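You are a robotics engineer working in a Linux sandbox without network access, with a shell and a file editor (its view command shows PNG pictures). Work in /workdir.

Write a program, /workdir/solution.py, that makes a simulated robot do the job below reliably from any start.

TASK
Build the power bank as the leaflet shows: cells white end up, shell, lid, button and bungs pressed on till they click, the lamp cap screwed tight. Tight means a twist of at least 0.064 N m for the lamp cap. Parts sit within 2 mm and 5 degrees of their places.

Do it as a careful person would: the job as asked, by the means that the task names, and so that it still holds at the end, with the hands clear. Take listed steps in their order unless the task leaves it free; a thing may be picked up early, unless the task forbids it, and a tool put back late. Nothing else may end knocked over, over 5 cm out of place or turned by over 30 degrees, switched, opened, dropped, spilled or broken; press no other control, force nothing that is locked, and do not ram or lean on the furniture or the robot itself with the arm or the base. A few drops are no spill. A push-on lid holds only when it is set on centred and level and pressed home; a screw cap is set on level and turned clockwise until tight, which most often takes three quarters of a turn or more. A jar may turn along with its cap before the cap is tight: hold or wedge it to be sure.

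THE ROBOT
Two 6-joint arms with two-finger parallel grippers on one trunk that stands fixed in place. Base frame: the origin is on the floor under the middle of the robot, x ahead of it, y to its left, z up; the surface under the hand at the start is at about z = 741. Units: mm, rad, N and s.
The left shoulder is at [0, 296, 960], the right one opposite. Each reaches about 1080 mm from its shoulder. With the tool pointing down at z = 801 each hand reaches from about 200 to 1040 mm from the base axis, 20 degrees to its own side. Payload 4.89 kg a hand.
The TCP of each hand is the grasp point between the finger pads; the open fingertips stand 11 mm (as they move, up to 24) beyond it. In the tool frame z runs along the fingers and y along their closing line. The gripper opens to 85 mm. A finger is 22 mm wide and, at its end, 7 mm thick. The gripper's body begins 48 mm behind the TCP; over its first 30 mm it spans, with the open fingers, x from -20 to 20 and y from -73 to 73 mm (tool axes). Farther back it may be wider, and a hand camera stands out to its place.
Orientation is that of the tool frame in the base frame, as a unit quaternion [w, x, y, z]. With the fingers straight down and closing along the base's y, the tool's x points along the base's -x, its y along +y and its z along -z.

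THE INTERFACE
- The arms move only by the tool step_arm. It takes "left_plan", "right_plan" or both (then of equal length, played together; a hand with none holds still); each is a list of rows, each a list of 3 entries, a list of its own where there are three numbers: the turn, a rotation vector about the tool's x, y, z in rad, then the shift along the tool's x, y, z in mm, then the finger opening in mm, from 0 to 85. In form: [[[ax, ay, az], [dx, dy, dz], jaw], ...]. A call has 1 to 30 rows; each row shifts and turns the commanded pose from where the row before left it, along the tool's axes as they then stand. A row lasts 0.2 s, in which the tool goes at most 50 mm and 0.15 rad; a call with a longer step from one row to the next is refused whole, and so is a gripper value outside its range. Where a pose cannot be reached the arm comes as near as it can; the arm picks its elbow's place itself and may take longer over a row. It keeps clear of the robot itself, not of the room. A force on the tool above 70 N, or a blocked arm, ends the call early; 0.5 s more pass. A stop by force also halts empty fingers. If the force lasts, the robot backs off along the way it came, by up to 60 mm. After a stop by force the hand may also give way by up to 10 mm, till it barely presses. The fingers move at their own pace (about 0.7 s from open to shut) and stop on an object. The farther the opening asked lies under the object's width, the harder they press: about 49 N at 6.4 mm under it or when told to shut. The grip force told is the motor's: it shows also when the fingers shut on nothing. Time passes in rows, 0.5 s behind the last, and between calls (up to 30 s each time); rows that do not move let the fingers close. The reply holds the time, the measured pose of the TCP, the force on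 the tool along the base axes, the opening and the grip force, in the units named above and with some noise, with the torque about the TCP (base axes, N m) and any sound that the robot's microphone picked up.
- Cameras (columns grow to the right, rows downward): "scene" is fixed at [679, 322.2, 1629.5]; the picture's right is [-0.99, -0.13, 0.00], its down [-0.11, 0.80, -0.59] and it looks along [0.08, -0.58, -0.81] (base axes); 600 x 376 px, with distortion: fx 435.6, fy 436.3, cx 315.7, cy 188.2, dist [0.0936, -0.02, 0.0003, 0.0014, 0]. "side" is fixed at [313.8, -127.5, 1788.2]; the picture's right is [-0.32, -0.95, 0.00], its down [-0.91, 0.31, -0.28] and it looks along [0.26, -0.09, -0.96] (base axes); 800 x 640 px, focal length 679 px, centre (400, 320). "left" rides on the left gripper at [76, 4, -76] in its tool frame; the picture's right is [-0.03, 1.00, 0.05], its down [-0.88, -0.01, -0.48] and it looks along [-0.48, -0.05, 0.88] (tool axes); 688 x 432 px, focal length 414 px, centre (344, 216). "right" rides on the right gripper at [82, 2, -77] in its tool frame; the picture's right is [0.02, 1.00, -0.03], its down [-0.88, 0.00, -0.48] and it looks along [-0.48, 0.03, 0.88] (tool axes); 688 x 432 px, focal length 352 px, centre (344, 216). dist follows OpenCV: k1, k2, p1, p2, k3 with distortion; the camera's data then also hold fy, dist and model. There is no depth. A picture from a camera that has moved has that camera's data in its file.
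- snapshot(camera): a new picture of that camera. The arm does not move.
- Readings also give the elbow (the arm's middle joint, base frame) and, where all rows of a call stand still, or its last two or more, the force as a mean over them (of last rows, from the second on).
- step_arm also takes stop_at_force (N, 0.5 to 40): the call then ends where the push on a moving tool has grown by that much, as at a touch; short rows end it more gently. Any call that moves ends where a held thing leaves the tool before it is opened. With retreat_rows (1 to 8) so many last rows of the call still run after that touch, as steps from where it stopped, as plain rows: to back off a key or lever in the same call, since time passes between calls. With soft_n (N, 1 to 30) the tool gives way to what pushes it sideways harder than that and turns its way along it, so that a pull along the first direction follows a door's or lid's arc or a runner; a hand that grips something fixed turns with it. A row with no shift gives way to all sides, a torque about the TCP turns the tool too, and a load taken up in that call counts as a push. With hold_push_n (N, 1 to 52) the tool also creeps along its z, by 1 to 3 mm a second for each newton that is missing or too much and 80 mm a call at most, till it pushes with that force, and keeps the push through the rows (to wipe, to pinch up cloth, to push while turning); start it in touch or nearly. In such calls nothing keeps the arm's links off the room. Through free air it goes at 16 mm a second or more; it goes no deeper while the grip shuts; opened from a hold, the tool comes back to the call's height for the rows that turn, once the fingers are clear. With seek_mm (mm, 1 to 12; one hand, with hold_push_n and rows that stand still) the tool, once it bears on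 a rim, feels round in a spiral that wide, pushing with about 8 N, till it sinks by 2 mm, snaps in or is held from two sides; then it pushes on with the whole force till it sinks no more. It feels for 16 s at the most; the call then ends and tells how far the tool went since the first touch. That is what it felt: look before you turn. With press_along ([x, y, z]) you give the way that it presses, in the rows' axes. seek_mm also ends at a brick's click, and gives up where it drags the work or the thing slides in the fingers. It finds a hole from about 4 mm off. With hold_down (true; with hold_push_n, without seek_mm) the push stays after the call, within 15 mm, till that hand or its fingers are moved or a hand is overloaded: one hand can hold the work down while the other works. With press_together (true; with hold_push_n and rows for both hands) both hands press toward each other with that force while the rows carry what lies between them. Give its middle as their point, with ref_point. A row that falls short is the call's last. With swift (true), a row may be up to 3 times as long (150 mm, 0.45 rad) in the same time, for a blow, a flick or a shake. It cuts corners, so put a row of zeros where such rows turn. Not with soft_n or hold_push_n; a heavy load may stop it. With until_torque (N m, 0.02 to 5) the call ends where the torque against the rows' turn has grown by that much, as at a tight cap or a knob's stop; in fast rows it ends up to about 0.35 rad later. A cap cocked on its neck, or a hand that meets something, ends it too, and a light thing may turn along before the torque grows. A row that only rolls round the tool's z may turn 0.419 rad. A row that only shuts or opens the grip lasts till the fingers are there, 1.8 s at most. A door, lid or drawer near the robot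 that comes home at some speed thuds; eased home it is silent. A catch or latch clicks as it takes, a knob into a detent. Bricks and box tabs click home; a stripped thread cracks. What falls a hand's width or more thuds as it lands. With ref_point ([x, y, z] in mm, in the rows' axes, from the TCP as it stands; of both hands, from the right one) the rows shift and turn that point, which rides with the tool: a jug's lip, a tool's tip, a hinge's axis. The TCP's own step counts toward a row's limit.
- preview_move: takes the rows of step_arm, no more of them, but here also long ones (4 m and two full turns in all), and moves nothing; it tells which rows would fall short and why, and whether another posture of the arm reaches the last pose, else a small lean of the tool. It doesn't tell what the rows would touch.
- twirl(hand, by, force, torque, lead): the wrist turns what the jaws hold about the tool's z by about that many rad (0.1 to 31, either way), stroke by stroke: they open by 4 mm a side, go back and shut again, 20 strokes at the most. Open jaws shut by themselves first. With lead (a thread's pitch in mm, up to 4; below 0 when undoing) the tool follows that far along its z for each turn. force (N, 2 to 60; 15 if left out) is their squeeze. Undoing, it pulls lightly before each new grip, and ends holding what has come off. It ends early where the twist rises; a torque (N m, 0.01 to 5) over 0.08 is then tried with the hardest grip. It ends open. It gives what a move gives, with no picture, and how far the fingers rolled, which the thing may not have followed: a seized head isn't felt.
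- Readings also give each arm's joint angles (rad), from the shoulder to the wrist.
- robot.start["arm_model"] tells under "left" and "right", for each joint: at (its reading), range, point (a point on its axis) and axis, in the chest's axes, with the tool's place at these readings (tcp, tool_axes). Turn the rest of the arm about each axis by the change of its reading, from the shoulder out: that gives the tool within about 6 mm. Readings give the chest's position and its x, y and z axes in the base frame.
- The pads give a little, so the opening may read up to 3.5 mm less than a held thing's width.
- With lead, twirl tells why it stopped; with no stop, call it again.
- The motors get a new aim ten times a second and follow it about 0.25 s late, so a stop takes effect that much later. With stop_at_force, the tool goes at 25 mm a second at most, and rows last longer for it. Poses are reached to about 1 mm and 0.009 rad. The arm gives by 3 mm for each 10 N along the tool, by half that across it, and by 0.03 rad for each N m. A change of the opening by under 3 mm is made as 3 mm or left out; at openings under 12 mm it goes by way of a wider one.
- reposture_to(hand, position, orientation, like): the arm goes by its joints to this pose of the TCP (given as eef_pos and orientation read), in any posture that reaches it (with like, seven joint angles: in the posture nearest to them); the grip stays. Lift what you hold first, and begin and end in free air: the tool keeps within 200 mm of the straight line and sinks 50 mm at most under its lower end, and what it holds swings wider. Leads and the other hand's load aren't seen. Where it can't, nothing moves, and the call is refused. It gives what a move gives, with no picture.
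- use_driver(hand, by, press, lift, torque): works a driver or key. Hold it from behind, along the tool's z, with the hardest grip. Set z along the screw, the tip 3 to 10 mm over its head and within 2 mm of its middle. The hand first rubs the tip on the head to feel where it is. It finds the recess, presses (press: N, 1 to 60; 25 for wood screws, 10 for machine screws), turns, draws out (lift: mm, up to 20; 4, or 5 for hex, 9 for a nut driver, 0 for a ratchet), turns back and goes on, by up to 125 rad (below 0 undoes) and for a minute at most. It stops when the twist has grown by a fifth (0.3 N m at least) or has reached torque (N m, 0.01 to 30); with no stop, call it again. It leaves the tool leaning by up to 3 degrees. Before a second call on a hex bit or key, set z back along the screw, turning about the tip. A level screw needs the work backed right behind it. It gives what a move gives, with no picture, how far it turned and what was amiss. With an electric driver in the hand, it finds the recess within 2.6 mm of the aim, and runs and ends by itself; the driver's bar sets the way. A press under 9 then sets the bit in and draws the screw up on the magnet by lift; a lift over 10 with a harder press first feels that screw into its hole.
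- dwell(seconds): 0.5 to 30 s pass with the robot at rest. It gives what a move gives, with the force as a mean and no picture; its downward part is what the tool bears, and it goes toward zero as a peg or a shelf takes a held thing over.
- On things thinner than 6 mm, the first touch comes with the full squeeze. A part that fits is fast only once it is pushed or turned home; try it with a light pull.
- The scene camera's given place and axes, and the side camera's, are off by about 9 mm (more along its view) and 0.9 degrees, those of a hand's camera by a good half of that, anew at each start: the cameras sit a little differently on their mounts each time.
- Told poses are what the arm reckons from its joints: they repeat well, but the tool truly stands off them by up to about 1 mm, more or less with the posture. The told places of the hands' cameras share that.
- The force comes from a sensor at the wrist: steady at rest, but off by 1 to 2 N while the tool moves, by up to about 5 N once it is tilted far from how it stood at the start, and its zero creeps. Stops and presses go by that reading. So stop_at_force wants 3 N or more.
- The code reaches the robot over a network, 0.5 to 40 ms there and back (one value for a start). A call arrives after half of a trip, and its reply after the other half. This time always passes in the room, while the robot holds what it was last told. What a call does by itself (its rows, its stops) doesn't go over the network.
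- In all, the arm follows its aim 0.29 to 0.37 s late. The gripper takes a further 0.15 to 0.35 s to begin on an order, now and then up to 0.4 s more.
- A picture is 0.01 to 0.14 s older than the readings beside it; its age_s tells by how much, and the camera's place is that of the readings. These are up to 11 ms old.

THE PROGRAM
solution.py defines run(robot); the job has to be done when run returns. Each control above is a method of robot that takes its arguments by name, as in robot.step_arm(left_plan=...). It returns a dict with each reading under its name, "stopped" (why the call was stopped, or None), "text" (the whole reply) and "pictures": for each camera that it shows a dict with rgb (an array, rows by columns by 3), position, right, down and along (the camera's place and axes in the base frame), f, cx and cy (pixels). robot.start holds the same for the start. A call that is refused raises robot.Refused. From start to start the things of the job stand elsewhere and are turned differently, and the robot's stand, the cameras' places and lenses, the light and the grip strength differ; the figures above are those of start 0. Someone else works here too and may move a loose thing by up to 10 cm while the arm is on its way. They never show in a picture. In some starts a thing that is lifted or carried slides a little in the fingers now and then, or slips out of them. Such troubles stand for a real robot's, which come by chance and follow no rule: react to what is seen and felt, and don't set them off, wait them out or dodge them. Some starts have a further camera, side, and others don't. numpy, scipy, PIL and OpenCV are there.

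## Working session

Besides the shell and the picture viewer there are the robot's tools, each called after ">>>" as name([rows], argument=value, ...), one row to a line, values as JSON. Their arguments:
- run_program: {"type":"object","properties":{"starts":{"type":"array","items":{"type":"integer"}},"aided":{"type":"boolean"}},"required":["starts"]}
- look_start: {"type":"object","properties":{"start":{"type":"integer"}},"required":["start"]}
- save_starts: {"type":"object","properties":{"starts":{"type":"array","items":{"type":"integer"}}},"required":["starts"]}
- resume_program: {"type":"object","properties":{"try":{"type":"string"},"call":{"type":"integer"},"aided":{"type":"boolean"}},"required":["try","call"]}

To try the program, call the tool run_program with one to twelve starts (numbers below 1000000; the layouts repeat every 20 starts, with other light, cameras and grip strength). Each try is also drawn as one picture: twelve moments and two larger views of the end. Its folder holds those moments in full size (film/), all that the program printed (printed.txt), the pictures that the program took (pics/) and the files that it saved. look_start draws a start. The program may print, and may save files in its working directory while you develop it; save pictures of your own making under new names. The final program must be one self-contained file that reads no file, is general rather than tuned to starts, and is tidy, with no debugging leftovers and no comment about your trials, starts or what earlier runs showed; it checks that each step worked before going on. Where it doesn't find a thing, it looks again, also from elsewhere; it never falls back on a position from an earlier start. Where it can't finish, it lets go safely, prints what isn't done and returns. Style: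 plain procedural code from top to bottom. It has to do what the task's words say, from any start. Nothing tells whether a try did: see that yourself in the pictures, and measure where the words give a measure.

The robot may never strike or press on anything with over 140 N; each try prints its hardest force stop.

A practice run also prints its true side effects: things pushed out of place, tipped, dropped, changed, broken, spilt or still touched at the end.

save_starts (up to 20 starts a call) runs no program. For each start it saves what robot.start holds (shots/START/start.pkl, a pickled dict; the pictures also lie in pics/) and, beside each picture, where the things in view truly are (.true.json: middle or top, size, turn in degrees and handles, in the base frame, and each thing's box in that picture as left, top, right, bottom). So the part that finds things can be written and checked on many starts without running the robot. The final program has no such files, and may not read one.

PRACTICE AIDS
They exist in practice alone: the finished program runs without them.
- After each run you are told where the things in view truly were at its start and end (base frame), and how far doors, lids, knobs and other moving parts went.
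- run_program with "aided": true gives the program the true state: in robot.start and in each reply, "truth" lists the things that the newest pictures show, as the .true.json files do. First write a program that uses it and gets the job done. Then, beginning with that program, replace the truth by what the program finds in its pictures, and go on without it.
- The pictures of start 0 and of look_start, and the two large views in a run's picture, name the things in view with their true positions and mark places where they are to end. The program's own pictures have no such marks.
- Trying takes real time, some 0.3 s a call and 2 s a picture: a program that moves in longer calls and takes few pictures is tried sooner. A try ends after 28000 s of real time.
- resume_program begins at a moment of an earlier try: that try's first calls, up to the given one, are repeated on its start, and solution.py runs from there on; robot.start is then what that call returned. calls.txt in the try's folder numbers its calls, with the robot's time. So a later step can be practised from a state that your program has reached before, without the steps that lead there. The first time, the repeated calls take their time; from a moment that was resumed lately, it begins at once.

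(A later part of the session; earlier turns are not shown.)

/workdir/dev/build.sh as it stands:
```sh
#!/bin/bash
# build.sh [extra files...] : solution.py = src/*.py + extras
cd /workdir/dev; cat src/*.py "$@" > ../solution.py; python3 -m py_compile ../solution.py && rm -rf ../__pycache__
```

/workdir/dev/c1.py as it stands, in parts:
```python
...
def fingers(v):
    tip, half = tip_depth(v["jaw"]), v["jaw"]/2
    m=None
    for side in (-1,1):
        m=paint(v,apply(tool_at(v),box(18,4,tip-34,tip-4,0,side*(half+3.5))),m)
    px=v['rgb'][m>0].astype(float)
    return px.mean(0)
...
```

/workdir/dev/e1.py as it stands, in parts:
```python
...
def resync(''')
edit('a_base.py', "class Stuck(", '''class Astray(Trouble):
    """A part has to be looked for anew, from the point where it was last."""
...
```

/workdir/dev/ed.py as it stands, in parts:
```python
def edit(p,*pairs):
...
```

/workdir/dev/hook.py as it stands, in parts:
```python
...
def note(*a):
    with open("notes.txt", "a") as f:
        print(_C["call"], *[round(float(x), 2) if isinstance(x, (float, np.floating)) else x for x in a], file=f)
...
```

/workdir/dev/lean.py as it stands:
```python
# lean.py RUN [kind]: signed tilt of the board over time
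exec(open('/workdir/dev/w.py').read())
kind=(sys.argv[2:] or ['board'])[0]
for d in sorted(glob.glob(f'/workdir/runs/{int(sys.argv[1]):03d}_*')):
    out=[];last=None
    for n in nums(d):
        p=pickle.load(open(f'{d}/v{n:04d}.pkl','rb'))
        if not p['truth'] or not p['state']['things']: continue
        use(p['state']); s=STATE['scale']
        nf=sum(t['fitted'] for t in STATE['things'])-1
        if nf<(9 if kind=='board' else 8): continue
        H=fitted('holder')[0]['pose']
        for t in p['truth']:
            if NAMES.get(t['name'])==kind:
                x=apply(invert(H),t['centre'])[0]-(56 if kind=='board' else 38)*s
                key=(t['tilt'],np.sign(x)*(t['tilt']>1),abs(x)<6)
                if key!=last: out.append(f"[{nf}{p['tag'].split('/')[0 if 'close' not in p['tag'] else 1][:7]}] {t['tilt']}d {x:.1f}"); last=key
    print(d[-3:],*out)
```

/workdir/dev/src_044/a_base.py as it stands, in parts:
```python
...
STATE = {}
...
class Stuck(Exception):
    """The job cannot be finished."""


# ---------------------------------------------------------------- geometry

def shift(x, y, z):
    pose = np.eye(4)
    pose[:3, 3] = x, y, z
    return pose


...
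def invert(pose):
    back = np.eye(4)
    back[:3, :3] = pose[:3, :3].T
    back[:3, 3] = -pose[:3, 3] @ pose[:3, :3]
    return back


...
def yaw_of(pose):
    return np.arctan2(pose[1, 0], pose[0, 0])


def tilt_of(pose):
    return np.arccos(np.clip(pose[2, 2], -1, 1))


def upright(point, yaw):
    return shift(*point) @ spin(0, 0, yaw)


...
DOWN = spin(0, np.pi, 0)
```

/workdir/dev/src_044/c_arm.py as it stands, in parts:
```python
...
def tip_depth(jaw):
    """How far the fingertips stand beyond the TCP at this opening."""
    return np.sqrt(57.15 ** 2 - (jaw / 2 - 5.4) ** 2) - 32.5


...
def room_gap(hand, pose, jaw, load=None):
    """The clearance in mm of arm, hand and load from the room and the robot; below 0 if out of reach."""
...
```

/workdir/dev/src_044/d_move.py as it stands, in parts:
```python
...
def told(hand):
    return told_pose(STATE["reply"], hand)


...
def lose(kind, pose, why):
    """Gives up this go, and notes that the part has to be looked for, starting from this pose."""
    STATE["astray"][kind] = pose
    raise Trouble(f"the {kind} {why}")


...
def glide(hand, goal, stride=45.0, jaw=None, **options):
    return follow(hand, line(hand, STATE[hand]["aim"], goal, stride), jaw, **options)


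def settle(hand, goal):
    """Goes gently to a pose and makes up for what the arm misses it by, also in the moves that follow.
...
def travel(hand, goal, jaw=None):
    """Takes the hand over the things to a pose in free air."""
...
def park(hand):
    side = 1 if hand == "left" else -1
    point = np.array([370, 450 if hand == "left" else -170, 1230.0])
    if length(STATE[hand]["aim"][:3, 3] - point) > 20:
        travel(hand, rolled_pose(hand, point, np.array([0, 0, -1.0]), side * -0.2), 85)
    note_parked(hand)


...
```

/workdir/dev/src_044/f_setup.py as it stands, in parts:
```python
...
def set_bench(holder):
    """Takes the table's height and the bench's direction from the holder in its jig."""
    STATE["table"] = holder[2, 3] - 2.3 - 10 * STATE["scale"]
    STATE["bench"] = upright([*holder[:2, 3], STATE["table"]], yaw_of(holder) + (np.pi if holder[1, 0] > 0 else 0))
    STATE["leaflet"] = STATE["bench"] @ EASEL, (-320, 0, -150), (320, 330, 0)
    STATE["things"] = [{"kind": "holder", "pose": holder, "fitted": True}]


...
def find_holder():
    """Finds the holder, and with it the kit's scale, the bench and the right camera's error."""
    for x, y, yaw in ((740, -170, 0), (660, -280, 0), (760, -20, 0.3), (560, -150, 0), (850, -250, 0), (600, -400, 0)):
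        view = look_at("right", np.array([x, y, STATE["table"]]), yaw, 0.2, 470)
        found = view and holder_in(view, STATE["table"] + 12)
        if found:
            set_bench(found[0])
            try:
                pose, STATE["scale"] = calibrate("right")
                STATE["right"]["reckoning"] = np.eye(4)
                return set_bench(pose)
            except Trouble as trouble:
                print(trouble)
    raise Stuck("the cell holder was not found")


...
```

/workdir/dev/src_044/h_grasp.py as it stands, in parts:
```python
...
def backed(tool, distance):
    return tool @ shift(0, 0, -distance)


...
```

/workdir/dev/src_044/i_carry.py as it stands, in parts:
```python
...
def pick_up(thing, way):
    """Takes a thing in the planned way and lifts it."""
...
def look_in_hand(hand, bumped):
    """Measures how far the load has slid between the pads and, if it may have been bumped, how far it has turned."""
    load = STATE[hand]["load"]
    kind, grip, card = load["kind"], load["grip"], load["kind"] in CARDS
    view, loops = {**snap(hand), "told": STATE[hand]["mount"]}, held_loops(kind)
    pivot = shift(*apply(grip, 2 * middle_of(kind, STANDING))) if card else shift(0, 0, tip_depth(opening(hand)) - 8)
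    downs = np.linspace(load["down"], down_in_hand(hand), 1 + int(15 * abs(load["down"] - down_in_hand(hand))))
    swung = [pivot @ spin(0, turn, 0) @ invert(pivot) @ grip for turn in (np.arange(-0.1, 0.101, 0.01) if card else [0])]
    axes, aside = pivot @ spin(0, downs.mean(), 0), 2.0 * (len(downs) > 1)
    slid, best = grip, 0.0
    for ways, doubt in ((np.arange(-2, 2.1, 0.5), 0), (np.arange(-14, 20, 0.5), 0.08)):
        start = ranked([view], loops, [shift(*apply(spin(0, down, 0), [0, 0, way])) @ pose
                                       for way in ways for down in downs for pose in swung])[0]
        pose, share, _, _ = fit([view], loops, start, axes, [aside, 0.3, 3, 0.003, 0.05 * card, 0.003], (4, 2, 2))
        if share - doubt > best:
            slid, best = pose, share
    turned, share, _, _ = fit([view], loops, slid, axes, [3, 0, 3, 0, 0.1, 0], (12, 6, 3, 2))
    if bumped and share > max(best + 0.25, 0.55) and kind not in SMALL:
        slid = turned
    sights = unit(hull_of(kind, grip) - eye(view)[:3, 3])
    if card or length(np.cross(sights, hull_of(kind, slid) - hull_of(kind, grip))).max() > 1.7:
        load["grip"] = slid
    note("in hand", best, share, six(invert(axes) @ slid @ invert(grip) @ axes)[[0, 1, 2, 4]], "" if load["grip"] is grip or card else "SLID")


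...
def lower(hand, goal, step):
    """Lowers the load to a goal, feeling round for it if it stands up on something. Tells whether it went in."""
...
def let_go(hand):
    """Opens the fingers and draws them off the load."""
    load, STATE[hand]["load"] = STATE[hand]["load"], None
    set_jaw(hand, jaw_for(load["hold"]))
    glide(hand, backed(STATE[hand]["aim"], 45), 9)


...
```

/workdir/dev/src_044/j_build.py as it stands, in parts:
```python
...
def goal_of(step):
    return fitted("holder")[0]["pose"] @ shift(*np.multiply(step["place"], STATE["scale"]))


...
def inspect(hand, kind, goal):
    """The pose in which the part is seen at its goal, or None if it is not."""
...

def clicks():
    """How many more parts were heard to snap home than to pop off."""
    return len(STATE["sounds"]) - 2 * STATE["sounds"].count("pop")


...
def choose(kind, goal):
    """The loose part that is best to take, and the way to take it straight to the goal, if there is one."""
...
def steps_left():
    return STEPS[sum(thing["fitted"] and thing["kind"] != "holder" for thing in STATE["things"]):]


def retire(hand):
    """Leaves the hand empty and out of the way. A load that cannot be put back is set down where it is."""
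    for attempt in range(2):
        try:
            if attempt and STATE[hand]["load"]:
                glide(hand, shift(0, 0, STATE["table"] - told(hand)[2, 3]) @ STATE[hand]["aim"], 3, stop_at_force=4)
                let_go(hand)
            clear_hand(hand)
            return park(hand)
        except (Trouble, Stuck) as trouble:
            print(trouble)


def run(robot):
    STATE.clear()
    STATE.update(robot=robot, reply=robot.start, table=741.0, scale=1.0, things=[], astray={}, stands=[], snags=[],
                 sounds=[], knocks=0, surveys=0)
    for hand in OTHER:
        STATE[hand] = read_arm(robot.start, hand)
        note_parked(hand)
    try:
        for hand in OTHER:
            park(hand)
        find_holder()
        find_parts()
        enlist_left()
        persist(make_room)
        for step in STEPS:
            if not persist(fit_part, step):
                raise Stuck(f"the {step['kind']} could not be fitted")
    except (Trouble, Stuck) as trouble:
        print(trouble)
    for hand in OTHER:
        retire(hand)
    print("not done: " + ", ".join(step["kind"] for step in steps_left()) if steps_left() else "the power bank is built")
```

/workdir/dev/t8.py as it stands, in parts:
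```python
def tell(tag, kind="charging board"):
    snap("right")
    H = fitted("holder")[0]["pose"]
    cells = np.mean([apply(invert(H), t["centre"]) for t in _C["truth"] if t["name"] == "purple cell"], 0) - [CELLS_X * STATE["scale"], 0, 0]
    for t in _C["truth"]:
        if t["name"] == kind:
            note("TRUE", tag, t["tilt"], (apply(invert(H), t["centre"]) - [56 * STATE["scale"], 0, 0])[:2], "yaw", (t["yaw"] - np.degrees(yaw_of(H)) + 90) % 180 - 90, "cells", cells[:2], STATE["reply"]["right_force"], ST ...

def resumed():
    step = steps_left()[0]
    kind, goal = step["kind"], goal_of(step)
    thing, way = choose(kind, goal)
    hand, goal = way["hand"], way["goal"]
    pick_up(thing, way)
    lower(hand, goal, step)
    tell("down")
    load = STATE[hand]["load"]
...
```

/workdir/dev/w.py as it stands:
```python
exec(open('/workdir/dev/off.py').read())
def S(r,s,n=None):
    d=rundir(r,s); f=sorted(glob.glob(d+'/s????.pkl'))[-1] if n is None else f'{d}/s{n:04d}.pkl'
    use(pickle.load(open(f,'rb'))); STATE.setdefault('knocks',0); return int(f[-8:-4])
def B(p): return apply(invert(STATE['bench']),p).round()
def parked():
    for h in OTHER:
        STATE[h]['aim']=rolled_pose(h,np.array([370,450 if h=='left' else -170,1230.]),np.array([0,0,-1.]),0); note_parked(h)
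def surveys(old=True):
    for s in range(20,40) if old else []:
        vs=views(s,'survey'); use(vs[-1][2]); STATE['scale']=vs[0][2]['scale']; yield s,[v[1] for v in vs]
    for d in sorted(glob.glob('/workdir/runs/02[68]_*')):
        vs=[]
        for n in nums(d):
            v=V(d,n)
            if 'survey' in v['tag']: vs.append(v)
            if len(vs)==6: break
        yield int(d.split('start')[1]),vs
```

>>> resume_program(try="044_start117", call=358, aided=true)

```text
start 117: the program ran to its end; ended at 1099 s after 258 calls; force stops 0; side effects: none; picture: runs/045_start117/film.png
truly, at the start (base frame, mm): purple cell middle [513.0, 94.0, 769.0], turned -7.0 degrees; purple cell middle [736.0, -2.0, 769.0], turned 97.0 degrees; purple cell middle [569.0, 60.0, 769.0], turned 109.0 degrees; purple cell middle [665.0, -16.0, 773.0], turned -121.0 degrees; purple cell middle [615.0, -36.0, 773.0], turned 65.0 degrees; purple cell middle [651.0, -51.0, 773.0], turned 82.0 degrees; purple cell middle [457.0, -216.0, 769.0], turned -94.0 degrees; purple cell middle [489.0, -258.0, 769.0], turned 70.0 degrees; fibre divider middle [775.0, -146.0, 771.0], turned -82.0 degrees; charging board middle [780.0, -186.0, 776.0], turned -82.0 degrees; cell spacer middle [744.0, -298.0, 757.0], turned 89.0 degrees; contact plate middle [842.0, -24.0, 743.0], turned -12.0 degrees; case shell middle [830.0, -594.0, 764.0], turned -55.0 degrees; case lid middle [694.0, -494.0, 747.0], turned -83.0 degrees; lamp cap middle [498.0, -344.0, 746.0], turned -63.0 degrees; button cap middle [558.0, -347.0, 743.0], turned -117.0 degrees
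truly, at the end (base frame, mm): purple cell middle [622.0, -274.0, 780.0], turned 44.0 degrees; purple cell middle [650.0, -254.0, 780.0], turned 28.0 degrees; purple cell middle [647.0, -278.0, 780.0], turned 120.0 degrees; purple cell middle [630.0, -228.0, 780.0], turned -70.0 degrees; purple cell middle [627.0, -251.0, 780.0], turned 116.0 degrees; purple cell middle [654.0, -232.0, 780.0], turned 13.0 degrees; purple cell middle [658.0, -209.0, 780.0], turned -117.0 degrees; purple cell middle [634.0, -205.0, 780.0], turned 76.0 degrees; fibre divider middle [632.0, -292.0, 779.0], turned -99.0 degrees; charging board middle [630.0, -309.0, 784.0], turned -98.0 degrees; cell spacer middle [744.0, -298.0, 757.0], turned 89.0 degrees; contact plate middle [842.0, -24.0, 743.0], turned -12.0 degrees; case shell middle [830.0, -594.0, 764.0], turned -55.0 degrees; case lid middle [694.0, -494.0, 747.0], turned -83.0 degrees; lamp cap middle [498.0, -344.0, 746.0], turned -63.0 degrees; button cap middle [558.0, -347.0, 743.0], turned -117.0 degrees
```

```bash
cd /workdir/dev; cut -c1-150 ../runs/045_start117/notes.txt
```

```text
362 board right 0 0 cost 1.35 share 1.0 [-0.1 -0.2 -0.1  0.   0.  -0.4] z 3.45
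373 last look 0.56
374 grip 0.11 [-0.1, -0.1, 1.2]
377 in hand 0.68 0.72 [ 0.  -0.3  0.6  2. ] 
381 down 0 0 -0.95 None
382 TRUE down 0 [-0.1   0.11] yaw 0.61 cells [-0.24  0.47] [-0.4, -0.3, 1.1] [-0.02, -0.07, -0.01]
384 TRUE open 4 [1.87 0.45] yaw -0.39 cells [-0.24  0.47] [-0.6, -0.2, 0.2] [0.01, -0.07, -0.01]
386 TRUE later 4 [1.87 0.45] yaw -0.39 cells [-0.24  0.47] [-0.7, 0.0, 0.3] [-0.02, -0.09, 0.0]
391 SEEN board 0.55 [ 0.8 -0.4 -0.3 -0.  -4.2 -0.4]
403 TRUE gripped 4 [1.87 0.45] yaw -0.39 cells [-0.12  0.49] [0.2, -0.1, 0.5] [0.01, 0.04, 0.01]
410 TRUE set 0 0 1 [-0.27  1.1 ] yaw 0.61 cells [0.   0.52] [-0.9, -0.1, 2.9] [0.1, 0.05, -0.03]
412 TRUE open 4 [-2.24  0.77] yaw 0.61 cells [0.   0.52] [-0.4, -0.4, -0.1] [0.06, -0.05, -0.02]
415 TRUE later 4 [-2.24  0.77] yaw 0.61 cells [0.   0.52] [-0.1, 0.1, -0.3] [-0.02, -0.01, -0.04]
419 SEEN board 0.54 [ 0.2 -1.  -1.   0.   3.7 -0.5]
438 TRUE gripped 4 [-2.24  0.77] yaw 0.61 cells [0.   0.52] [0.1, -0.2, -0.1] [0.03, 0.03, -0.02]
441 TRUE set 2 0 2 [-1.25  0.93] yaw 0.61 cells [0.   0.52] [0.1, 0.1, 0.2] [0.0, 0.01, -0.02]
443 TRUE open 2 [-1.08 -0.05] yaw 0.61 cells [0.   0.52] [0.1, 0.3, 0.0] [-0.03, 0.03, -0.02]
446 TRUE later 2 [-1.08 -0.05] yaw 0.61 cells [0.   0.52] [0.1, -0.3, -0.5] [0.03, 0.01, -0.03]
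450 SEEN board 0.53 [ 0.2 -0.5 -0.7  0.   2.  -0.6]
469 TRUE gripped 2 [-1.25  0.93] yaw 0.61 cells [0.25 0.56] [0.0, -0.4, 0.1] [0.03, 0.0, -0.02]
472 TRUE set 0 0 0 [0.89 0.28] yaw 0.61 cells [0.66 0.37] [0.5, 1.1, 0.1] [0.04, 0.0, -0.03]
474 TRUE open 4 [2.86 0.61] yaw 0.61 cells [0.66 0.37] [-0.1, 0.0, 0.0] [-0.01, -0.02, -0.02]
477 TRUE later 4 [2.86 0.61] yaw 0.61 cells [0.66 0.37] [0.1, -0.4, -0.5] [0.05, 0.01, -0.04]
481 SEEN board 0.48 [ 0.1 -0.7 -0.5 -0.  -4.2 -0.1]
497 TRUE gripped 4 [2.86 0.61] yaw 0.61 cells [0.64 0.5 ] [0.0, -0.1, -0.2] [-0.02, 0.01, -0.01]
499 TRUE set -2 0 2 [1.87 0.45] yaw 0.61 cells [0.39 0.45] [0.2, -0.3, -0.2] [-0.01, 0.02, 0.01]
501 TRUE open 4 [2.86 0.61] yaw 0.61 cells [0.39 0.45] [0.2, -0.2, -0.2] [0.0, 0.03, -0.01]
504 TRUE later 4 [2.86 0.61] yaw 0.61 cells [0.39 0.45] [0.1, 0.3, -0.6] [-0.04, 0.03, -0.02]
508 SEEN board 0.54 [ 0.4 -0.5 -0.7 -0.  -4.3 -0.5]
525 TRUE gripped 4 [2.86 0.61] yaw 0.61 cells [0.39 0.45] [-0.3, -0.4, 0.0] [0.03, -0.04, 0.0]
531 TRUE set 0 0.035 2 [-0.27  1.1 ] yaw 0.61 cells [0.46 0.08] [-0.6, -1.2, 2.9] [0.01, 0.01, -0.18]
533 TRUE open 2 [-0.27  1.1 ] yaw 0.61 cells [0.46 0.08] [-0.5, -0.4, 0.2] [0.04, -0.08, -0.01]
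536 TRUE later 2 [-0.27  1.1 ] yaw 0.61 cells [0.46 0.08] [-0.1, -0.1, -0.4] [-0.01, -0.01, -0.03]
540 SEEN board 0.5 [ 0.  -0.8 -0.7 -0.   1.1  0.3]
559 TRUE gripped 1 [-0.27  1.1 ] yaw 0.61 cells [0.44 0.21] [-0.3, -0.1, -0.5] [0.01, -0.03, 0.0]
561 TRUE set 1 0.035 0 [0.72 1.27] yaw 1.61 cells [0.46 0.08] [0.0, -0.7, -0.3] [-0.05, 0.0, -0.25]
563 TRUE open 4 [-1.25  0.93] yaw 0.61 cells [0.46 0.08] [0.0, -0.1, -0.4] [-0.01, 0.0, -0.01]
566 TRUE later 4 [-1.25  0.93] yaw 0.61 cells [0.46 0.08] [0.0, -0.2, -0.6] [0.0, 0.01, -0.02]
570 SEEN board 0.56 [ 0.1 -0.8 -0.6  0.   3.4 -0.3]
579 TRUE gripped 4 [-1.25  0.93] yaw 0.61 cells [0.46 0.08] [0.5, 0.1, 0.1] [-0.03, 0.07, -0.01]
581 TRUE set 2 0.035 2 [-0.27  1.1 ] yaw 0.61 cells [0.44 0.21] [-1.7, -0.2, 0.2] [-0.03, 0.06, -0.26]
583 TRUE open 4 [-1.25  0.93] yaw 0.61 cells [0.46 0.08] [-0.1, -0.1, -0.2] [0.0, -0.01, 0.0]
586 TRUE later 4 [-1.25  0.93] yaw 0.61 cells [0.46 0.08] [0.2, 0.3, -0.6] [-0.05, 0.03, -0.02]
590 SEEN board 0.55 [-0.  -1.  -1.1  0.   3.5 -0.4]
604 TRUE gripped 4 [-1.25  0.93] yaw 0.61 cells [0.29 0.31] [-2.1, -1.5, 0.0] [-0.1, 0.0, -0.04]
607 TRUE set -1 0.035 0 [0.72 1.27] yaw 1.61 cells [0.46 0.08] [1.1, 2.6, -0.3] [0.03, -0.01, -0.3]
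609 TRUE open 1 [0.72 1.27] yaw 1.61 cells [0.46 0.08] [0.0, 0.7, -0.4] [-0.11, 0.0, -0.01]
612 TRUE later 1 [0.72 1.27] yaw 1.61 cells [0.46 0.08] [0.3, 0.2, -0.8] [-0.04, 0.03, -0.03]
616 SEEN board 0.54 [ 0.3 -0.8 -0.6  0.  -1.3  0.3]
```

```bash
cd /workdir/dev; python3 - <<'EOF'
s=open('t8.py').read()
s=s[:s.index('def resumed')]+'''
def tip(hand, pose, goal, over, side=None):
    scale = STATE["scale"]
    side = side or np.sign(pose[:3, 2] @ goal[:3, 0])
    foot = upright([*pose[:2, 3], goal[2, 3]], yaw_of(pose))
    near, far = (foot @ shift(side * (11 + 3.5 * scale + way), 0, 68.5 * scale + tip_depth(17)) @ DOWN for way in (9, -over))
    travel(hand, backed(near, 30), 17)
    settle(hand, near)
    glide(hand, far, 0.8, stop_at_force=4)
    note("miss", (invert(foot) @ told(hand))[:3, 3] - (invert(foot) @ far)[:3, 3], "side", side)
    tell(f"pushed {over}")
    glide(hand, near, 2)
    glide(hand, foot @ shift(0, 0, 110) @ DOWN, 9)
    tell("free")

def resumed():
    step = steps_left()[0]
    kind, goal = step["kind"], goal_of(step)
    thing, way = choose(kind, goal)
    hand, goal = way["hand"], way["goal"]
    pick_up(thing, way)
    lower(hand, goal, step)
    let_go(hand)
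    for over in (0, 0.5, 1, 1.5, 2, 2.5, -0.5, 0.5, 1, 1.5, 2, 0):
        pose = inspect(hand, kind, goal)
        if tilt_of(pose) < 0.045:
            tip(hand, pose, goal, 4, np.random.choice([-1, 1]))
            pose = inspect(hand, kind, goal)
        tip(hand, pose, goal, over)
    inspect(hand, kind, goal)
'''
open('t8.py','w').write(s)
EOF
./build.sh t8.py hook.py resume.py
```

```text
(no output)
```

>>> resume_program(try="044_start117", call=358, aided=true)

```text
start 117: the program ran to its end; ended at 1151 s after 341 calls; force stops 0; side effects: none; picture: runs/046_start117/film.png
truly, at the start (base frame, mm): purple cell middle [513.0, 94.0, 769.0], turned -7.0 degrees; purple cell middle [736.0, -2.0, 769.0], turned 97.0 degrees; purple cell middle [569.0, 60.0, 769.0], turned 109.0 degrees; purple cell middle [665.0, -16.0, 773.0], turned -121.0 degrees; purple cell middle [615.0, -36.0, 773.0], turned 65.0 degrees; purple cell middle [651.0, -51.0, 773.0], turned 82.0 degrees; purple cell middle [457.0, -216.0, 769.0], turned -94.0 degrees; purple cell middle [489.0, -258.0, 769.0], turned 70.0 degrees; fibre divider middle [775.0, -146.0, 771.0], turned -82.0 degrees; charging board middle [780.0, -186.0, 776.0], turned -82.0 degrees; cell spacer middle [744.0, -298.0, 757.0], turned 89.0 degrees; contact plate middle [842.0, -24.0, 743.0], turned -12.0 degrees; case shell middle [830.0, -594.0, 764.0], turned -55.0 degrees; case lid middle [694.0, -494.0, 747.0], turned -83.0 degrees; lamp cap middle [498.0, -344.0, 746.0], turned -63.0 degrees; button cap middle [558.0, -347.0, 743.0], turned -117.0 degrees
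truly, at the end (base frame, mm): purple cell middle [623.0, -274.0, 780.0], turned 43.0 degrees; purple cell middle [650.0, -254.0, 780.0], turned 27.0 degrees; purple cell middle [647.0, -278.0, 780.0], turned 119.0 degrees; purple cell middle [631.0, -228.0, 780.0], turned -71.0 degrees; purple cell middle [627.0, -251.0, 780.0], turned 116.0 degrees; purple cell middle [655.0, -232.0, 780.0], turned 13.0 degrees; purple cell middle [659.0, -209.0, 780.0], turned -118.0 degrees; purple cell middle [635.0, -204.0, 780.0], turned 76.0 degrees; fibre divider middle [632.0, -292.0, 779.0], turned -99.0 degrees; charging board middle [629.0, -308.0, 784.0], turned -100.0 degrees; cell spacer middle [744.0, -298.0, 757.0], turned 89.0 degrees; contact plate middle [842.0, -24.0, 743.0], turned -12.0 degrees; case shell middle [830.0, -594.0, 764.0], turned -55.0 degrees; case lid middle [694.0, -494.0, 747.0], turned -83.0 degrees; lamp cap middle [498.0, -344.0, 746.0], turned -63.0 degrees; button cap middle [558.0, -347.0, 743.0], turned -117.0 degrees
```

```bash
cd /workdir/dev; cut -c1-60 ../runs/046_start117/notes.txt
```

```text
362 board right 0 0 cost 1.35 share 1.0 [-0.2 -0.2 -0.3  0. 
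367 last look 0.58
368 grip 0.11 [0.0, -0.4, 1.0]
371 in hand 0.62 0.75 [-0.  -0.3  0.3  2.2] 
376 down 0 0 -0.96 None
382 SEEN board 0.57 [ 0.4 -0.5 -0.6 -0.  -4.2 -0.8]
392 miss [0.13 0.11 0.3 ] side -1.0
393 TRUE pushed 0 1 [-0.1   0.11] yaw -0.39 cells [0.37 0.58
396 TRUE free 1 [-0.1   0.11] yaw -0.39 cells [0.37 0.58] [0
400 SEEN board 0.55 [ 0.4 -0.4 -1.   0.   0.7 -0.9]
404 miss [-0.67  0.49 -0.5 ] side 1
405 TRUE pushed 4 4 [2.86 0.61] yaw -0.39 cells [0.37 0.58] 
408 TRUE free 4 [2.86 0.61] yaw -0.39 cells [0.37 0.58] [-0.
412 SEEN board 0.52 [ 0.3 -0.4 -0.5 -0.  -4.1 -0.7]
420 miss [0.17 0.15 0.6 ] side -1.0
421 TRUE pushed 0.5 1 [-0.1   0.11] yaw -0.39 cells [0.37 0.
424 TRUE free 1 [-0.1   0.11] yaw -0.39 cells [0.37 0.58] [0
428 SEEN board 0.54 [ 0.3 -0.4 -0.9  0.   0.8 -0.8]
432 miss [-0.09  0.37 -0.1 ] side -1
433 TRUE pushed 4 4 [-2.07 -0.22] yaw -0.39 cells [-0.1   0.
436 TRUE free 4 [-2.07 -0.22] yaw -0.39 cells [-0.1   0.37] 
440 SEEN board 0.52 [ 0.3 -0.4 -1.1  0.   3.6 -1. ]
445 miss [ 0.35  0.1  -0.1 ] side 1.0
446 TRUE pushed 1 0 [0.89 0.28] yaw -0.39 cells [-0.1   0.37
449 TRUE free 4 [1.87 0.45] yaw -0.39 cells [-0.1   0.37] [-
453 SEEN board 0.54 [ 0.7 -0.1 -0.5 -0.  -4.1 -1.1]
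457 miss [-0.87  0.11  0.5 ] side -1.0
458 TRUE pushed 1.5 1 [-0.1   0.11] yaw -0.39 cells [-0.1   
461 TRUE free 2 [-1.08 -0.05] yaw -0.39 cells [-0.1   0.37] 
465 SEEN board 0.54 [ 0.4 -0.3 -1.   0.   1.8 -1. ]
471 miss [-0.08  0.56 -0.6 ] side 1
472 TRUE pushed 4 4 [1.87 0.45] yaw -0.39 cells [0.15 0.41] 
475 TRUE free 4 [1.87 0.45] yaw -0.39 cells [0.15 0.41] [0.1
479 SEEN board 0.52 [ 0.5 -0.1 -0.5 -0.  -4.1 -1.1]
488 miss [-0.16 -0.11  0.2 ] side -1.0
489 TRUE pushed 2 2 [-1.08 -0.05] yaw -0.39 cells [0.15 0.41
492 TRUE free 2 [-1.08 -0.05] yaw -0.39 cells [0.15 0.41] [0
496 SEEN board 0.54 [ 0.3 -0.3 -1.1  0.   2.3 -1. ]
501 miss [0.1  0.16 0.  ] side -1
502 TRUE pushed 4 4 [-2.07 -0.22] yaw -0.39 cells [-0.1   0.
505 TRUE free 4 [-2.07 -0.22] yaw -0.39 cells [-0.1   0.37] 
509 SEEN board 0.54 [ 0.3 -0.1 -1.   0.   3.6 -1.1]
515 miss [-0.34 -0.6   0.  ] side 1.0
516 TRUE pushed 2.5 4 [1.87 0.45] yaw -0.39 cells [-0.1   0.
519 TRUE free 4 [1.87 0.45] yaw -0.39 cells [-0.1   0.37] [-
523 SEEN board 0.55 [ 0.7 -0.3 -0.8 -0.  -4.1 -1. ]
528 miss [-0.29  0.06 -0.1 ] side -1.0
529 TRUE pushed -0.5 0 [-0.1   0.11] yaw -0.39 cells [-0.1  
532 TRUE free 1 [-0.1   0.11] yaw -0.39 cells [-0.1   0.37] 
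537 SEEN board 0.54 [ 0.7 -0.2 -0.8  0.   0.7 -1.1]
540 miss [-0.12 -0.24  0.7 ] side -1
541 TRUE pushed 4 4 [-2.07 -0.22] yaw -0.39 cells [-0.1   0.
544 TRUE free 4 [-2.07 -0.22] yaw -0.39 cells [-0.1   0.37] 
548 SEEN board 0.52 [ 0.3  0.1 -1.   0.   3.7 -1.1]
558 miss [-0.18  0.06 -0.3 ] side 1.0
559 TRUE pushed 0.5 1 [0.89 0.28] yaw -0.39 cells [-0.1   0.
562 TRUE free 1 [0.89 0.28] yaw -0.39 cells [-0.1   0.37] [-
566 SEEN board 0.56 [ 0.5 -0.1 -0.5 -0.  -1.3 -0.8]
575 miss [-0.2   0.69  0.5 ] side -1
576 TRUE pushed 4 4 [-2.07 -0.22] yaw -0.39 cells [-0.1   0.
579 TRUE free 4 [-2.07 -0.22] yaw -0.39 cells [-0.12  0.49] 
583 SEEN board 0.52 [ 0.2 -0.5 -1.1  0.   3.8 -0.8]
593 miss [-0.63  0.13  0.5 ] side 1.0
594 TRUE pushed 1 2 [0.89 0.28] yaw -0.39 cells [-0.12  0.49
597 TRUE free 2 [0.89 0.28] yaw -0.39 cells [-0.12  0.49] [-
601 SEEN board 0.55 [ 0.4 -0.4 -0.5 -0.  -1.9 -0.8]
607 miss [-0.1   0.34 -0.3 ] side -1
608 TRUE pushed 4 4 [-2.24  0.77] yaw -0.39 cells [-0.14  0.
611 TRUE free 4 [-2.24  0.77] yaw -0.39 cells [-0.14  0.62] 
615 SEEN board 0.52 [ 0.5 -0.6 -1.1  0.   3.6 -0.9]
625 miss [ 0.24 -0.37 -0.1 ] side 1.0
626 TRUE pushed 1.5 1 [0.89 0.28] yaw -0.39 cells [-0.14  0.
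629 TRUE free 1 [0.89 0.28] yaw -0.39 cells [-0.14  0.62] [0
633 SEEN board 0.56 [ 0.4 -0.5 -0.5 -0.  -1.3 -0.6]
643 miss [0.03 0.3  0.4 ] side -1
644 TRUE pushed 4 4 [-2.24  0.77] yaw -0.39 cells [-0.14  0.
647 TRUE free 4 [-2.24  0.77] yaw -0.39 cells [-0.14  0.62] 
651 SEEN board 0.55 [ 0.3 -0.7 -0.9  0.   3.6 -0.7]
656 miss [ 0.15 -0.4   0.2 ] side 1.0
657 TRUE pushed 2 2 [0.89 0.28] yaw -0.39 cells [-0.14  0.62
660 TRUE free 2 [0.89 0.28] yaw -0.39 cells [-0.14  0.62] [-
664 SEEN board 0.55 [ 0.5 -0.6 -0.3 -0.  -2.1 -0.6]
672 miss [-0.32 -0.46 -0.6 ] side 1
673 TRUE pushed 4 4 [1.87 0.45] yaw -0.39 cells [-0.02  0.64
676 TRUE free 4 [1.87 0.45] yaw -0.39 cells [0.23 0.68] [-0.
680 SEEN board 0.48 [ 0.8 -0.7 -1.  -0.  -4.  -0.6]
690 miss [0.22 0.   0.2 ] side -1.0
691 TRUE pushed 0 1 [-0.1   0.11] yaw -0.39 cells [0.23 0.68
694 TRUE free 1 [-0.1   0.11] yaw -0.39 cells [0.23 0.68] [-
699 SEEN board 0.55 [ 0.8 -0.5 -0.7  0.   0.6 -0.5]
```

```bash
cd /workdir/dev; cat h1.py; cat h2.py; cat ed.py; grep -h "in hand" ../runs/044_*/notes.txt | grep SLID
```

```text
# h1.py run,start,n ... : replay in-hand looks
exec(open('/workdir/dev/w.py').read())
ims=[]
for a in sys.argv[1:]:
    r,s,n=a.split(','); d=rundir(int(r),s); v=V(d,int(n)); h=v['hand']; L=STATE[h]['load']; k=L['kind']
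    t=[t for t in v['truth'] or [] if NAMES.get(t['name'])==k]
    def snap(hand): return v
    g0=L['grip']; look_in_hand(h,True); im=bgr(v)
    for g,c in ((g0,(0,255,0)),(L['grip'],(0,0,255))):
        draw(im,v,held_loops(k),tool_at(v)@g,c); p=invert(STATE[h]['reckoning'])@tool_at(v)@g
        if t: tt=min(t,key=lambda t:length(middle_of(k,p)-t['centre'])); print(a,k,middle_of(k,p)-tt['centre'],np.degrees(tilt_of(p)).round(1),tt['tilt'])
    ims.append(label(im,a))
sheet(ims,2,sc=0.9)
# replay all in-hand looks against the truth
exec(open('/workdir/dev/w.py').read())
from multiprocessing import Pool
NOTE=[]
def note(*a): NOTE.append(a)
def job(d):
    out=[]
    for l in open(d+'/notes.txt'):
        if ' in hand ' in l:
            n=int(l.split()[0])
            try: v=V(d,n)
            except Exception: continue
            h=v['hand']; L=STATE[h]['load']; k=L['kind']
            if 'down' not in L or (len(sys.argv)>2 and k not in sys.argv[2:]): continue
            t=[t for t in v['truth'] or [] if NAMES.get(t['name'])==k]
            globals()['snap']=lambda hand: v
            g0=L['grip']; look_in_hand(h,True); e=[]
            for g in (g0,L['grip']):
                p=invert(STATE[h]['reckoning'])@tool_at(v)@g
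                if t: tt=min(t,key=lambda t:length(middle_of(k,p)-t['centre'])); e.append(middle_of(k,p)-tt['centre'])
            if e and length(e[0])<40: out.append((d.split('/')[-1],n,k,L['hold']['tilt'],e[0],e[1],NOTE[-1][1:]))
    return out
if __name__=='__main__':
    R=sum(Pool(4).map(job,sorted(d for p in sys.argv[1].split(',') for d in glob.glob(f'/workdir/runs/{p}_*'))),[])
    for k in PARTS:
        r=[x for x in R if x[2]==k]
        if r: print(k,len(r),'rms',np.sqrt(np.mean([x[5]**2 for x in r],0)))
    for x in R:
        if length(x[5])>3.5 or length(x[4])>3.5: print(*x[:6],*[np.round(a,2) if not isinstance(a,str) else a for a in x[6]])
def edit(p,*pairs):
    s=open('/workdir/dev/src/'+p).read()
    for a,b in zip(pairs[::2],pairs[1::2]):
        if isinstance(a,tuple):
            i=s.index(a[0]); j=s.index(a[1],i) if a[1] else len(s); s=s[:i]+b+s[j:]
        else:
            assert s.count(a)==1,(a,s.count(a)); s=s.replace(a,b)
    open('/workdir/dev/src/'+p,'w').write(s)
251 in hand 0.37 0.4 [ 0.  -0.1  2.3 -0. ] SLID
462 in hand 0.6 0.88 [ 0.  -0.5 -2.3  0. ] SLID
459 in hand 0.61 0.55 [ 0.  -0.6  2.3  0. ] SLID
505 in hand 0.6 0.62 [ 0.   0.  -3.7 -0. ] SLID
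420 in hand 0.98 1.0 [-0.5  0.2 -1.7 -0. ] SLID
138 in hand 0.53 0.55 [ 0.  -0.1  2.3 -0. ] SLID
242 in hand 0.72 0.41 [ 0.   0.2  7.7 -0. ] SLID
```

```bash
cd /workdir/dev; cat off.py | head -20; time python3 h2.py 031,044 | cut -c1-200; sed -i 's/\[aside, 0.3, 3, 0.003/[aside, 0.3 * card, 3, 0.003/' src/i_carry.py; ./build.sh hook.py;  python3 h2.py 031,044 | cut -c1-200
```

```text
import glob, pickle, sys, os, time
exec(''.join(open(f).read() for f in sorted(glob.glob('/workdir/dev/src/*.py'))))
np.set_printoptions(precision=2, suppress=True, linewidth=160)
def load(path):
    d = pickle.load(open(path, 'rb'))
    STATE.clear(); STATE.update(d['state'])
    return d['view']
def bgr(view): return np.ascontiguousarray(view['rgb'][..., ::-1])
def sheet(ims, cols, out='/workdir/dev/v.png', sc=1):
    ims = [cv2.resize(i, None, fx=sc, fy=sc, interpolation=cv2.INTER_CUBIC if sc > 1 else cv2.INTER_AREA) for i in ims]
    H = max(i.shape[0] for i in ims); W = max(i.shape[1] for i in ims)
    ims = [cv2.copyMakeBorder(i, 0, H - i.shape[0], 0, W - i.shape[1], 0) for i in ims]
    while len(ims) % cols: ims.append(ims[0] * 0)
    cv2.imwrite(out, np.vstack([np.hstack(ims[j:j + cols]) for j in range(0, len(ims), cols)]))
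TRUTH = pickle.load(open('/workdir/dev/truth.pkl', 'rb'))
def folder(s): return glob.glob(f'/workdir/runs/0[01][901]_start{s}')[-1]
def views(s, tag=None):
    out = []
    for f in sorted(glob.glob(folder(s) + '/v*.pkl')):
        d = pickle.load(open(f, 'rb'))
shell 57 rms [1.56 1.16 2.14]
lid 27 rms [0.47 0.55 0.94]
spacer 32 rms [0.38 0.71 3.2 ]
plate 28 rms [0.43 0.68 0.81]
cell 194 rms [0.5  0.54 1.05]
divider 31 rms [0.48 0.66 1.28]
board 29 rms [0.49 0.58 1.  ]
cap 28 rms [0.61 0.42 2.17]
button 40 rms [0.64 0.53 0.71]
031_start100 325 spacer 0.5 [-0.31 -0.27 -3.56] [-0.31 -0.27 -3.56] 0.34 0.52 [ 0.   0.7 -0.2 -0. ] 
031_start101 219 cell 0 [-0.52 -0.47  8.82] [-0.3  -0.27 -2.87] 0.94 1.0 [-0.   0.  11.7 -0. ] SLID
031_start101 280 cell 0 [ 0.12 -0.22  9.71] [ 0.12 -0.28 -2.45] 0.99 0.99 [-0.  -0.1 12.2  0. ] SLID
031_start101 358 spacer 0.5 [-0.63 -0.79 -6.28] [-0.63 -0.79 -6.28] 0.35 0.53 [ 0.   0.2 -2.3 -0. ] 
031_start101 411 spacer 0 [-0.17  0.02 -2.06] [-0.02 -0.02 -4.37] 0.45 0.46 [-0.  -0.2  2.3 -0. ] SLID
031_start101 583 cap 0 [ 0.71  0.22 -4.19] [ 0.71  0.22 -4.19] 0.72 0.78 [-0.  -0.1  0.8  0. ] 
031_start105 338 board -0.2 [ 1.33 -3.11 -1.21] [ 0.3   0.18 -1.95] 0.77 0.76 [-1.6  0.1  0.9 -3.1] 
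031_start105 419 spacer 0 [-0.28 -0.97 -3.78] [-0.28 -0.97 -3.78] 0.49 0.53 [-0.  -0.2 -1.1  0. ] 
031_start105 539 shell 0 [-0.01  0.1  -0.97] [ 0.24  0.16 -4.83] 0.78 0.74 [ 0.  -0.3  3.9 -0. ] SLID
031_start109 406 shell 0 [ 1.   -0.65  0.72] [ 4.1  -0.89 11.92] 0.49 0.6 [ -0.   -3.1 -11.2  -0. ] SLID
031_start110 354 spacer 0 [ 0.02 -0.72 -3.48] [ 0.02 -0.72 -3.48] 0.42 0.49 [-0.  -0.5 -0.9 -0. ] 
031_start110 444 shell -0.7 [-5.69  4.38 -0.9 ] [-6.85  5.01  2.41] 0.93 0.93 [-1.6 -0.1 -3.4 -0. ] SLID
031_start110 456 shell -0.7 [-6.94  5.14  2.94] [-6.94  5.14  2.94] 0.93 0.93 [-1.   0.   1.1 -0. ] 
031_start111 280 divider 0.5 [-0.14  0.42 -0.87] [-0.37 -0.72 -3.57] 1.0 1.0 [-0.  -0.3  2.7 -1.9] 
031_start111 396 spacer 0 [-0.53 -0.43 -4.02] [-0.53 -0.43 -4.02] 0.41 0.48 [-0.  -0.3  0.3  0. ] 
044_start133 360 spacer 0 [ 0.08 -1.4  -3.43] [ 0.08 -1.4  -3.43] 0.4 0.52 [ 0.  -0.2 -0.7  0. ] 
044_start133 392 spacer 0 [ 0.1  -0.55 -4.2 ] [ 0.1  -0.55 -4.2 ] 0.46 0.46 [-0.  -0.2 -1.  -0. ] 
044_start135 336 spacer 0 [-0.5  -0.03 -3.49] [-0.5  -0.03 -3.49] 0.52 0.61 [-0.  -0.   0.3 -0. ] 
044_start135 362 spacer 0 [ 0.22  0.02 -3.66] [ 0.22  0.02 -3.66] 0.49 0.53 [-0.  -0.2 -1.8  0. ] 
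044_start141 376 spacer 0.5 [ 0.29 -1.5  -3.75] [ 0.29 -1.5  -3.75] 0.35 0.55 [-0.   0.5  0.  -0. ] 
044_start154 242 cell 0 [ 0.49 -0.07  7.63] [ 0.35 -0.01 -0.1 ] 0.72 0.41 [ 0.   0.2  7.7 -0. ] SLID
shell 57 rms [1.58 1.26 2.17]
lid 27 rms [0.47 0.56 0.95]
spacer 32 rms [0.41 0.71 3.13]
plate 28 rms [0.43 0.68 0.81]
cell 194 rms [0.5  0.54 1.05]
divider 31 rms [0.48 0.66 1.28]
board 29 rms [0.49 0.58 1.  ]
cap 28 rms [0.61 0.42 2.17]
button 40 rms [0.64 0.53 0.71]
031_start100 325 spacer 0.5 [-0.31 -0.27 -3.56] [-0.31 -0.27 -3.56] 0.3 0.46 [ 0.  -0.  -0.8 -0. ] 
031_start101 219 cell 0 [-0.52 -0.47  8.82] [-0.26 -0.24 -2.92] 0.96 0.96 [ 0.   0.1 11.7  0. ] SLID
031_start101 280 cell 0 [ 0.12 -0.22  9.71] [ 0.16 -0.25 -2.47] 0.96 0.99 [ 0.   0.  12.2  0. ] SLID
031_start101 358 spacer 0.5 [-0.63 -0.79 -6.28] [-0.63 -0.79 -6.28] 0.33 0.56 [-0.  -0.  -2.3  0. ] 
031_start101 411 spacer 0 [-0.17  0.02 -2.06] [-0.14  0.   -4.39] 0.43 0.47 [ 0.  -0.   2.3  0. ] SLID
031_start101 583 cap 0 [ 0.71  0.22 -4.19] [ 0.71  0.22 -4.19] 0.71 0.81 [-0.   0.   0.8 -0. ] 
031_start105 338 board -0.2 [ 1.33 -3.11 -1.21] [ 0.3   0.18 -1.95] 0.77 0.76 [-1.6  0.1  0.9 -3.1] 
031_start105 419 spacer 0 [-0.28 -0.97 -3.78] [-0.28 -0.97 -3.78] 0.47 0.53 [-0.   0.  -1.1  0. ] 
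031_start105 539 shell 0 [-0.01  0.1  -0.97] [ 0.25  0.16 -4.72] 0.73 0.57 [-0.  -0.   3.8  0. ] SLID
031_start106 423 shell 0.9 [-0.66  0.72 -1.16] [1.58 1.53 2.74] 0.93 0.96 [ 1.   0.  -4.3  0. ] SLID
031_start109 406 shell 0 [ 1.   -0.65  0.72] [  1.17   1.19 -10.23] 0.24 0.7 [-2.1 -0.  10.9  0.4] SLID
031_start110 354 spacer 0 [ 0.02 -0.72 -3.48] [ 0.02 -0.72 -3.48] 0.41 0.5 [-0.  -0.  -0.9 -0. ] 
031_start110 444 shell -0.7 [-5.69  4.38 -0.9 ] [-7.11  5.26  2.42] 0.93 0.93 [-1.4  0.  -3.6  0. ] SLID
031_start110 456 shell -0.7 [-6.94  5.14  2.94] [-6.94  5.14  2.94] 0.93 0.93 [-1.   0.   1.1 -0. ] 
031_start111 280 divider 0.5 [-0.14  0.42 -0.87] [-0.37 -0.72 -3.57] 1.0 1.0 [-0.  -0.3  2.7 -1.9] 
031_start111 396 spacer 0 [-0.53 -0.43 -4.02] [-0.53 -0.43 -4.02] 0.37 0.44 [-0.   0.   0.2  0. ] 
031_start111 497 shell -0.7 [-0.55  1.01 -1.39] [-2.4   2.88 -5.78] 0.5 0.82 [3.8 0.  7.7 6.4] SLID
044_start133 360 spacer 0 [ 0.08 -1.4  -3.43] [ 0.08 -1.4  -3.43] 0.3 0.55 [-0.  -0.  -0.2 -0. ] 
044_start133 392 spacer 0 [ 0.1  -0.55 -4.2 ] [ 0.1  -0.55 -4.2 ] 0.44 0.45 [-0. -0. -1. -0.] 
044_start135 336 spacer 0 [-0.5  -0.03 -3.49] [-0.5  -0.03 -3.49] 0.51 0.62 [-0.  -0.   0.3  0. ] 
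044_start135 362 spacer 0 [ 0.22  0.02 -3.66] [ 0.22  0.02 -3.66] 0.49 0.56 [-0.   0.  -1.8  0. ] 
044_start141 376 spacer 0.5 [ 0.29 -1.5  -3.75] [ 0.29 -1.53  0.55] 0.28 0.41 [ 0.   0.  -4.3 -0. ] SLID
044_start154 242 cell 0 [ 0.49 -0.07  7.63] [ 0.43 -0.03 -0.19] 0.73 0.46 [-0.   0.   7.8  0. ] SLID
real	0m21.035s
user	0m40.898s
sys	0m0.529s
```

```bash
cd /workdir/dev; python3 - <<'EOF'
from ed import edit
edit('i_carry.py','[aside, 0.3 * card, 3, 0.003','[aside, 0.3, 3, 0.003','np.arange(-14, 20, 0.5)','np.arange(-14 * bumped, 20, 0.5)')
edit('a_base.py','''    """The job cannot be finished."""
''','''    """The job cannot be finished."""


SETBACKS = (Trouble, ArithmeticError, LookupError, ValueError, cv2.error)       # a poor picture can upset the sums
''')
edit('f_setup.py','''                return set_bench(pose)
            except Trouble as trouble:''','''                return set_bench(pose)
            except SETBACKS as trouble:''','''1))
    except Trouble as trouble:''','''1))
    except SETBACKS as trouble:''')
edit('j_build.py','''def clicks():''','''def straighten(hand, pose):
    """Tips the board, which leans in its slot, just past upright with the side of the fingers."""
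    foot, scale = upright(pose[:3, 3], yaw_of(pose)), STATE["scale"]
    side = np.sign(pose[:3, 2] @ foot[:3, 0])
    clear, pushed = (foot @ shift(side * (11 + 3.5 * scale + gap), 0, 69 * scale + tip_depth(17)) @ DOWN for gap in (9, -1.2))
    if room_gap(hand, clear, 17) > 5:
        travel(hand, backed(clear, 30), 17)
        if not settle(hand, clear):
            glide(hand, pushed, 0.8, stop_at_force=4)
            glide(hand, clear, 2)
        glide(hand, backed(clear, 30), 9)


def leave_seated(hand, kind, goal):
    """Lets go of a part that needs no fastening, and sees that it stands as it should."""
    let_go(hand)
    pose = inspect(hand, kind, goal)
    for _ in range(3):
        if kind == "board" and pose is not None and tilt_of(pose) > 0.045:
            straighten(hand, pose)
            pose = inspect(hand, kind, goal)
    if pose is None:
        lose(kind, goal, "is not seen in its place")


def clicks():''','''        let_go(hand)
        if inspect(hand, kind, goal) is None:
            lose(kind, goal, "is not seen in its place")
''','''        leave_seated(hand, kind, goal)
''','''        except Trouble as trouble:
            print(trouble)
            note("TROUBLE", trouble,''','''        except SETBACKS as trouble:
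            print(trouble)
            note("TROUBLE", repr(trouble),''','''            return park(hand)
        except (Trouble, Stuck) as trouble:''','''            return park(hand)
        except (*SETBACKS, Stuck) as trouble:''','''fitted")
    except (Trouble, Stuck) as trouble:''','''fitted")
    except (*SETBACKS, Stuck) as trouble:''')
EOF
./build.sh hook.py
```

```text
(no output)
```

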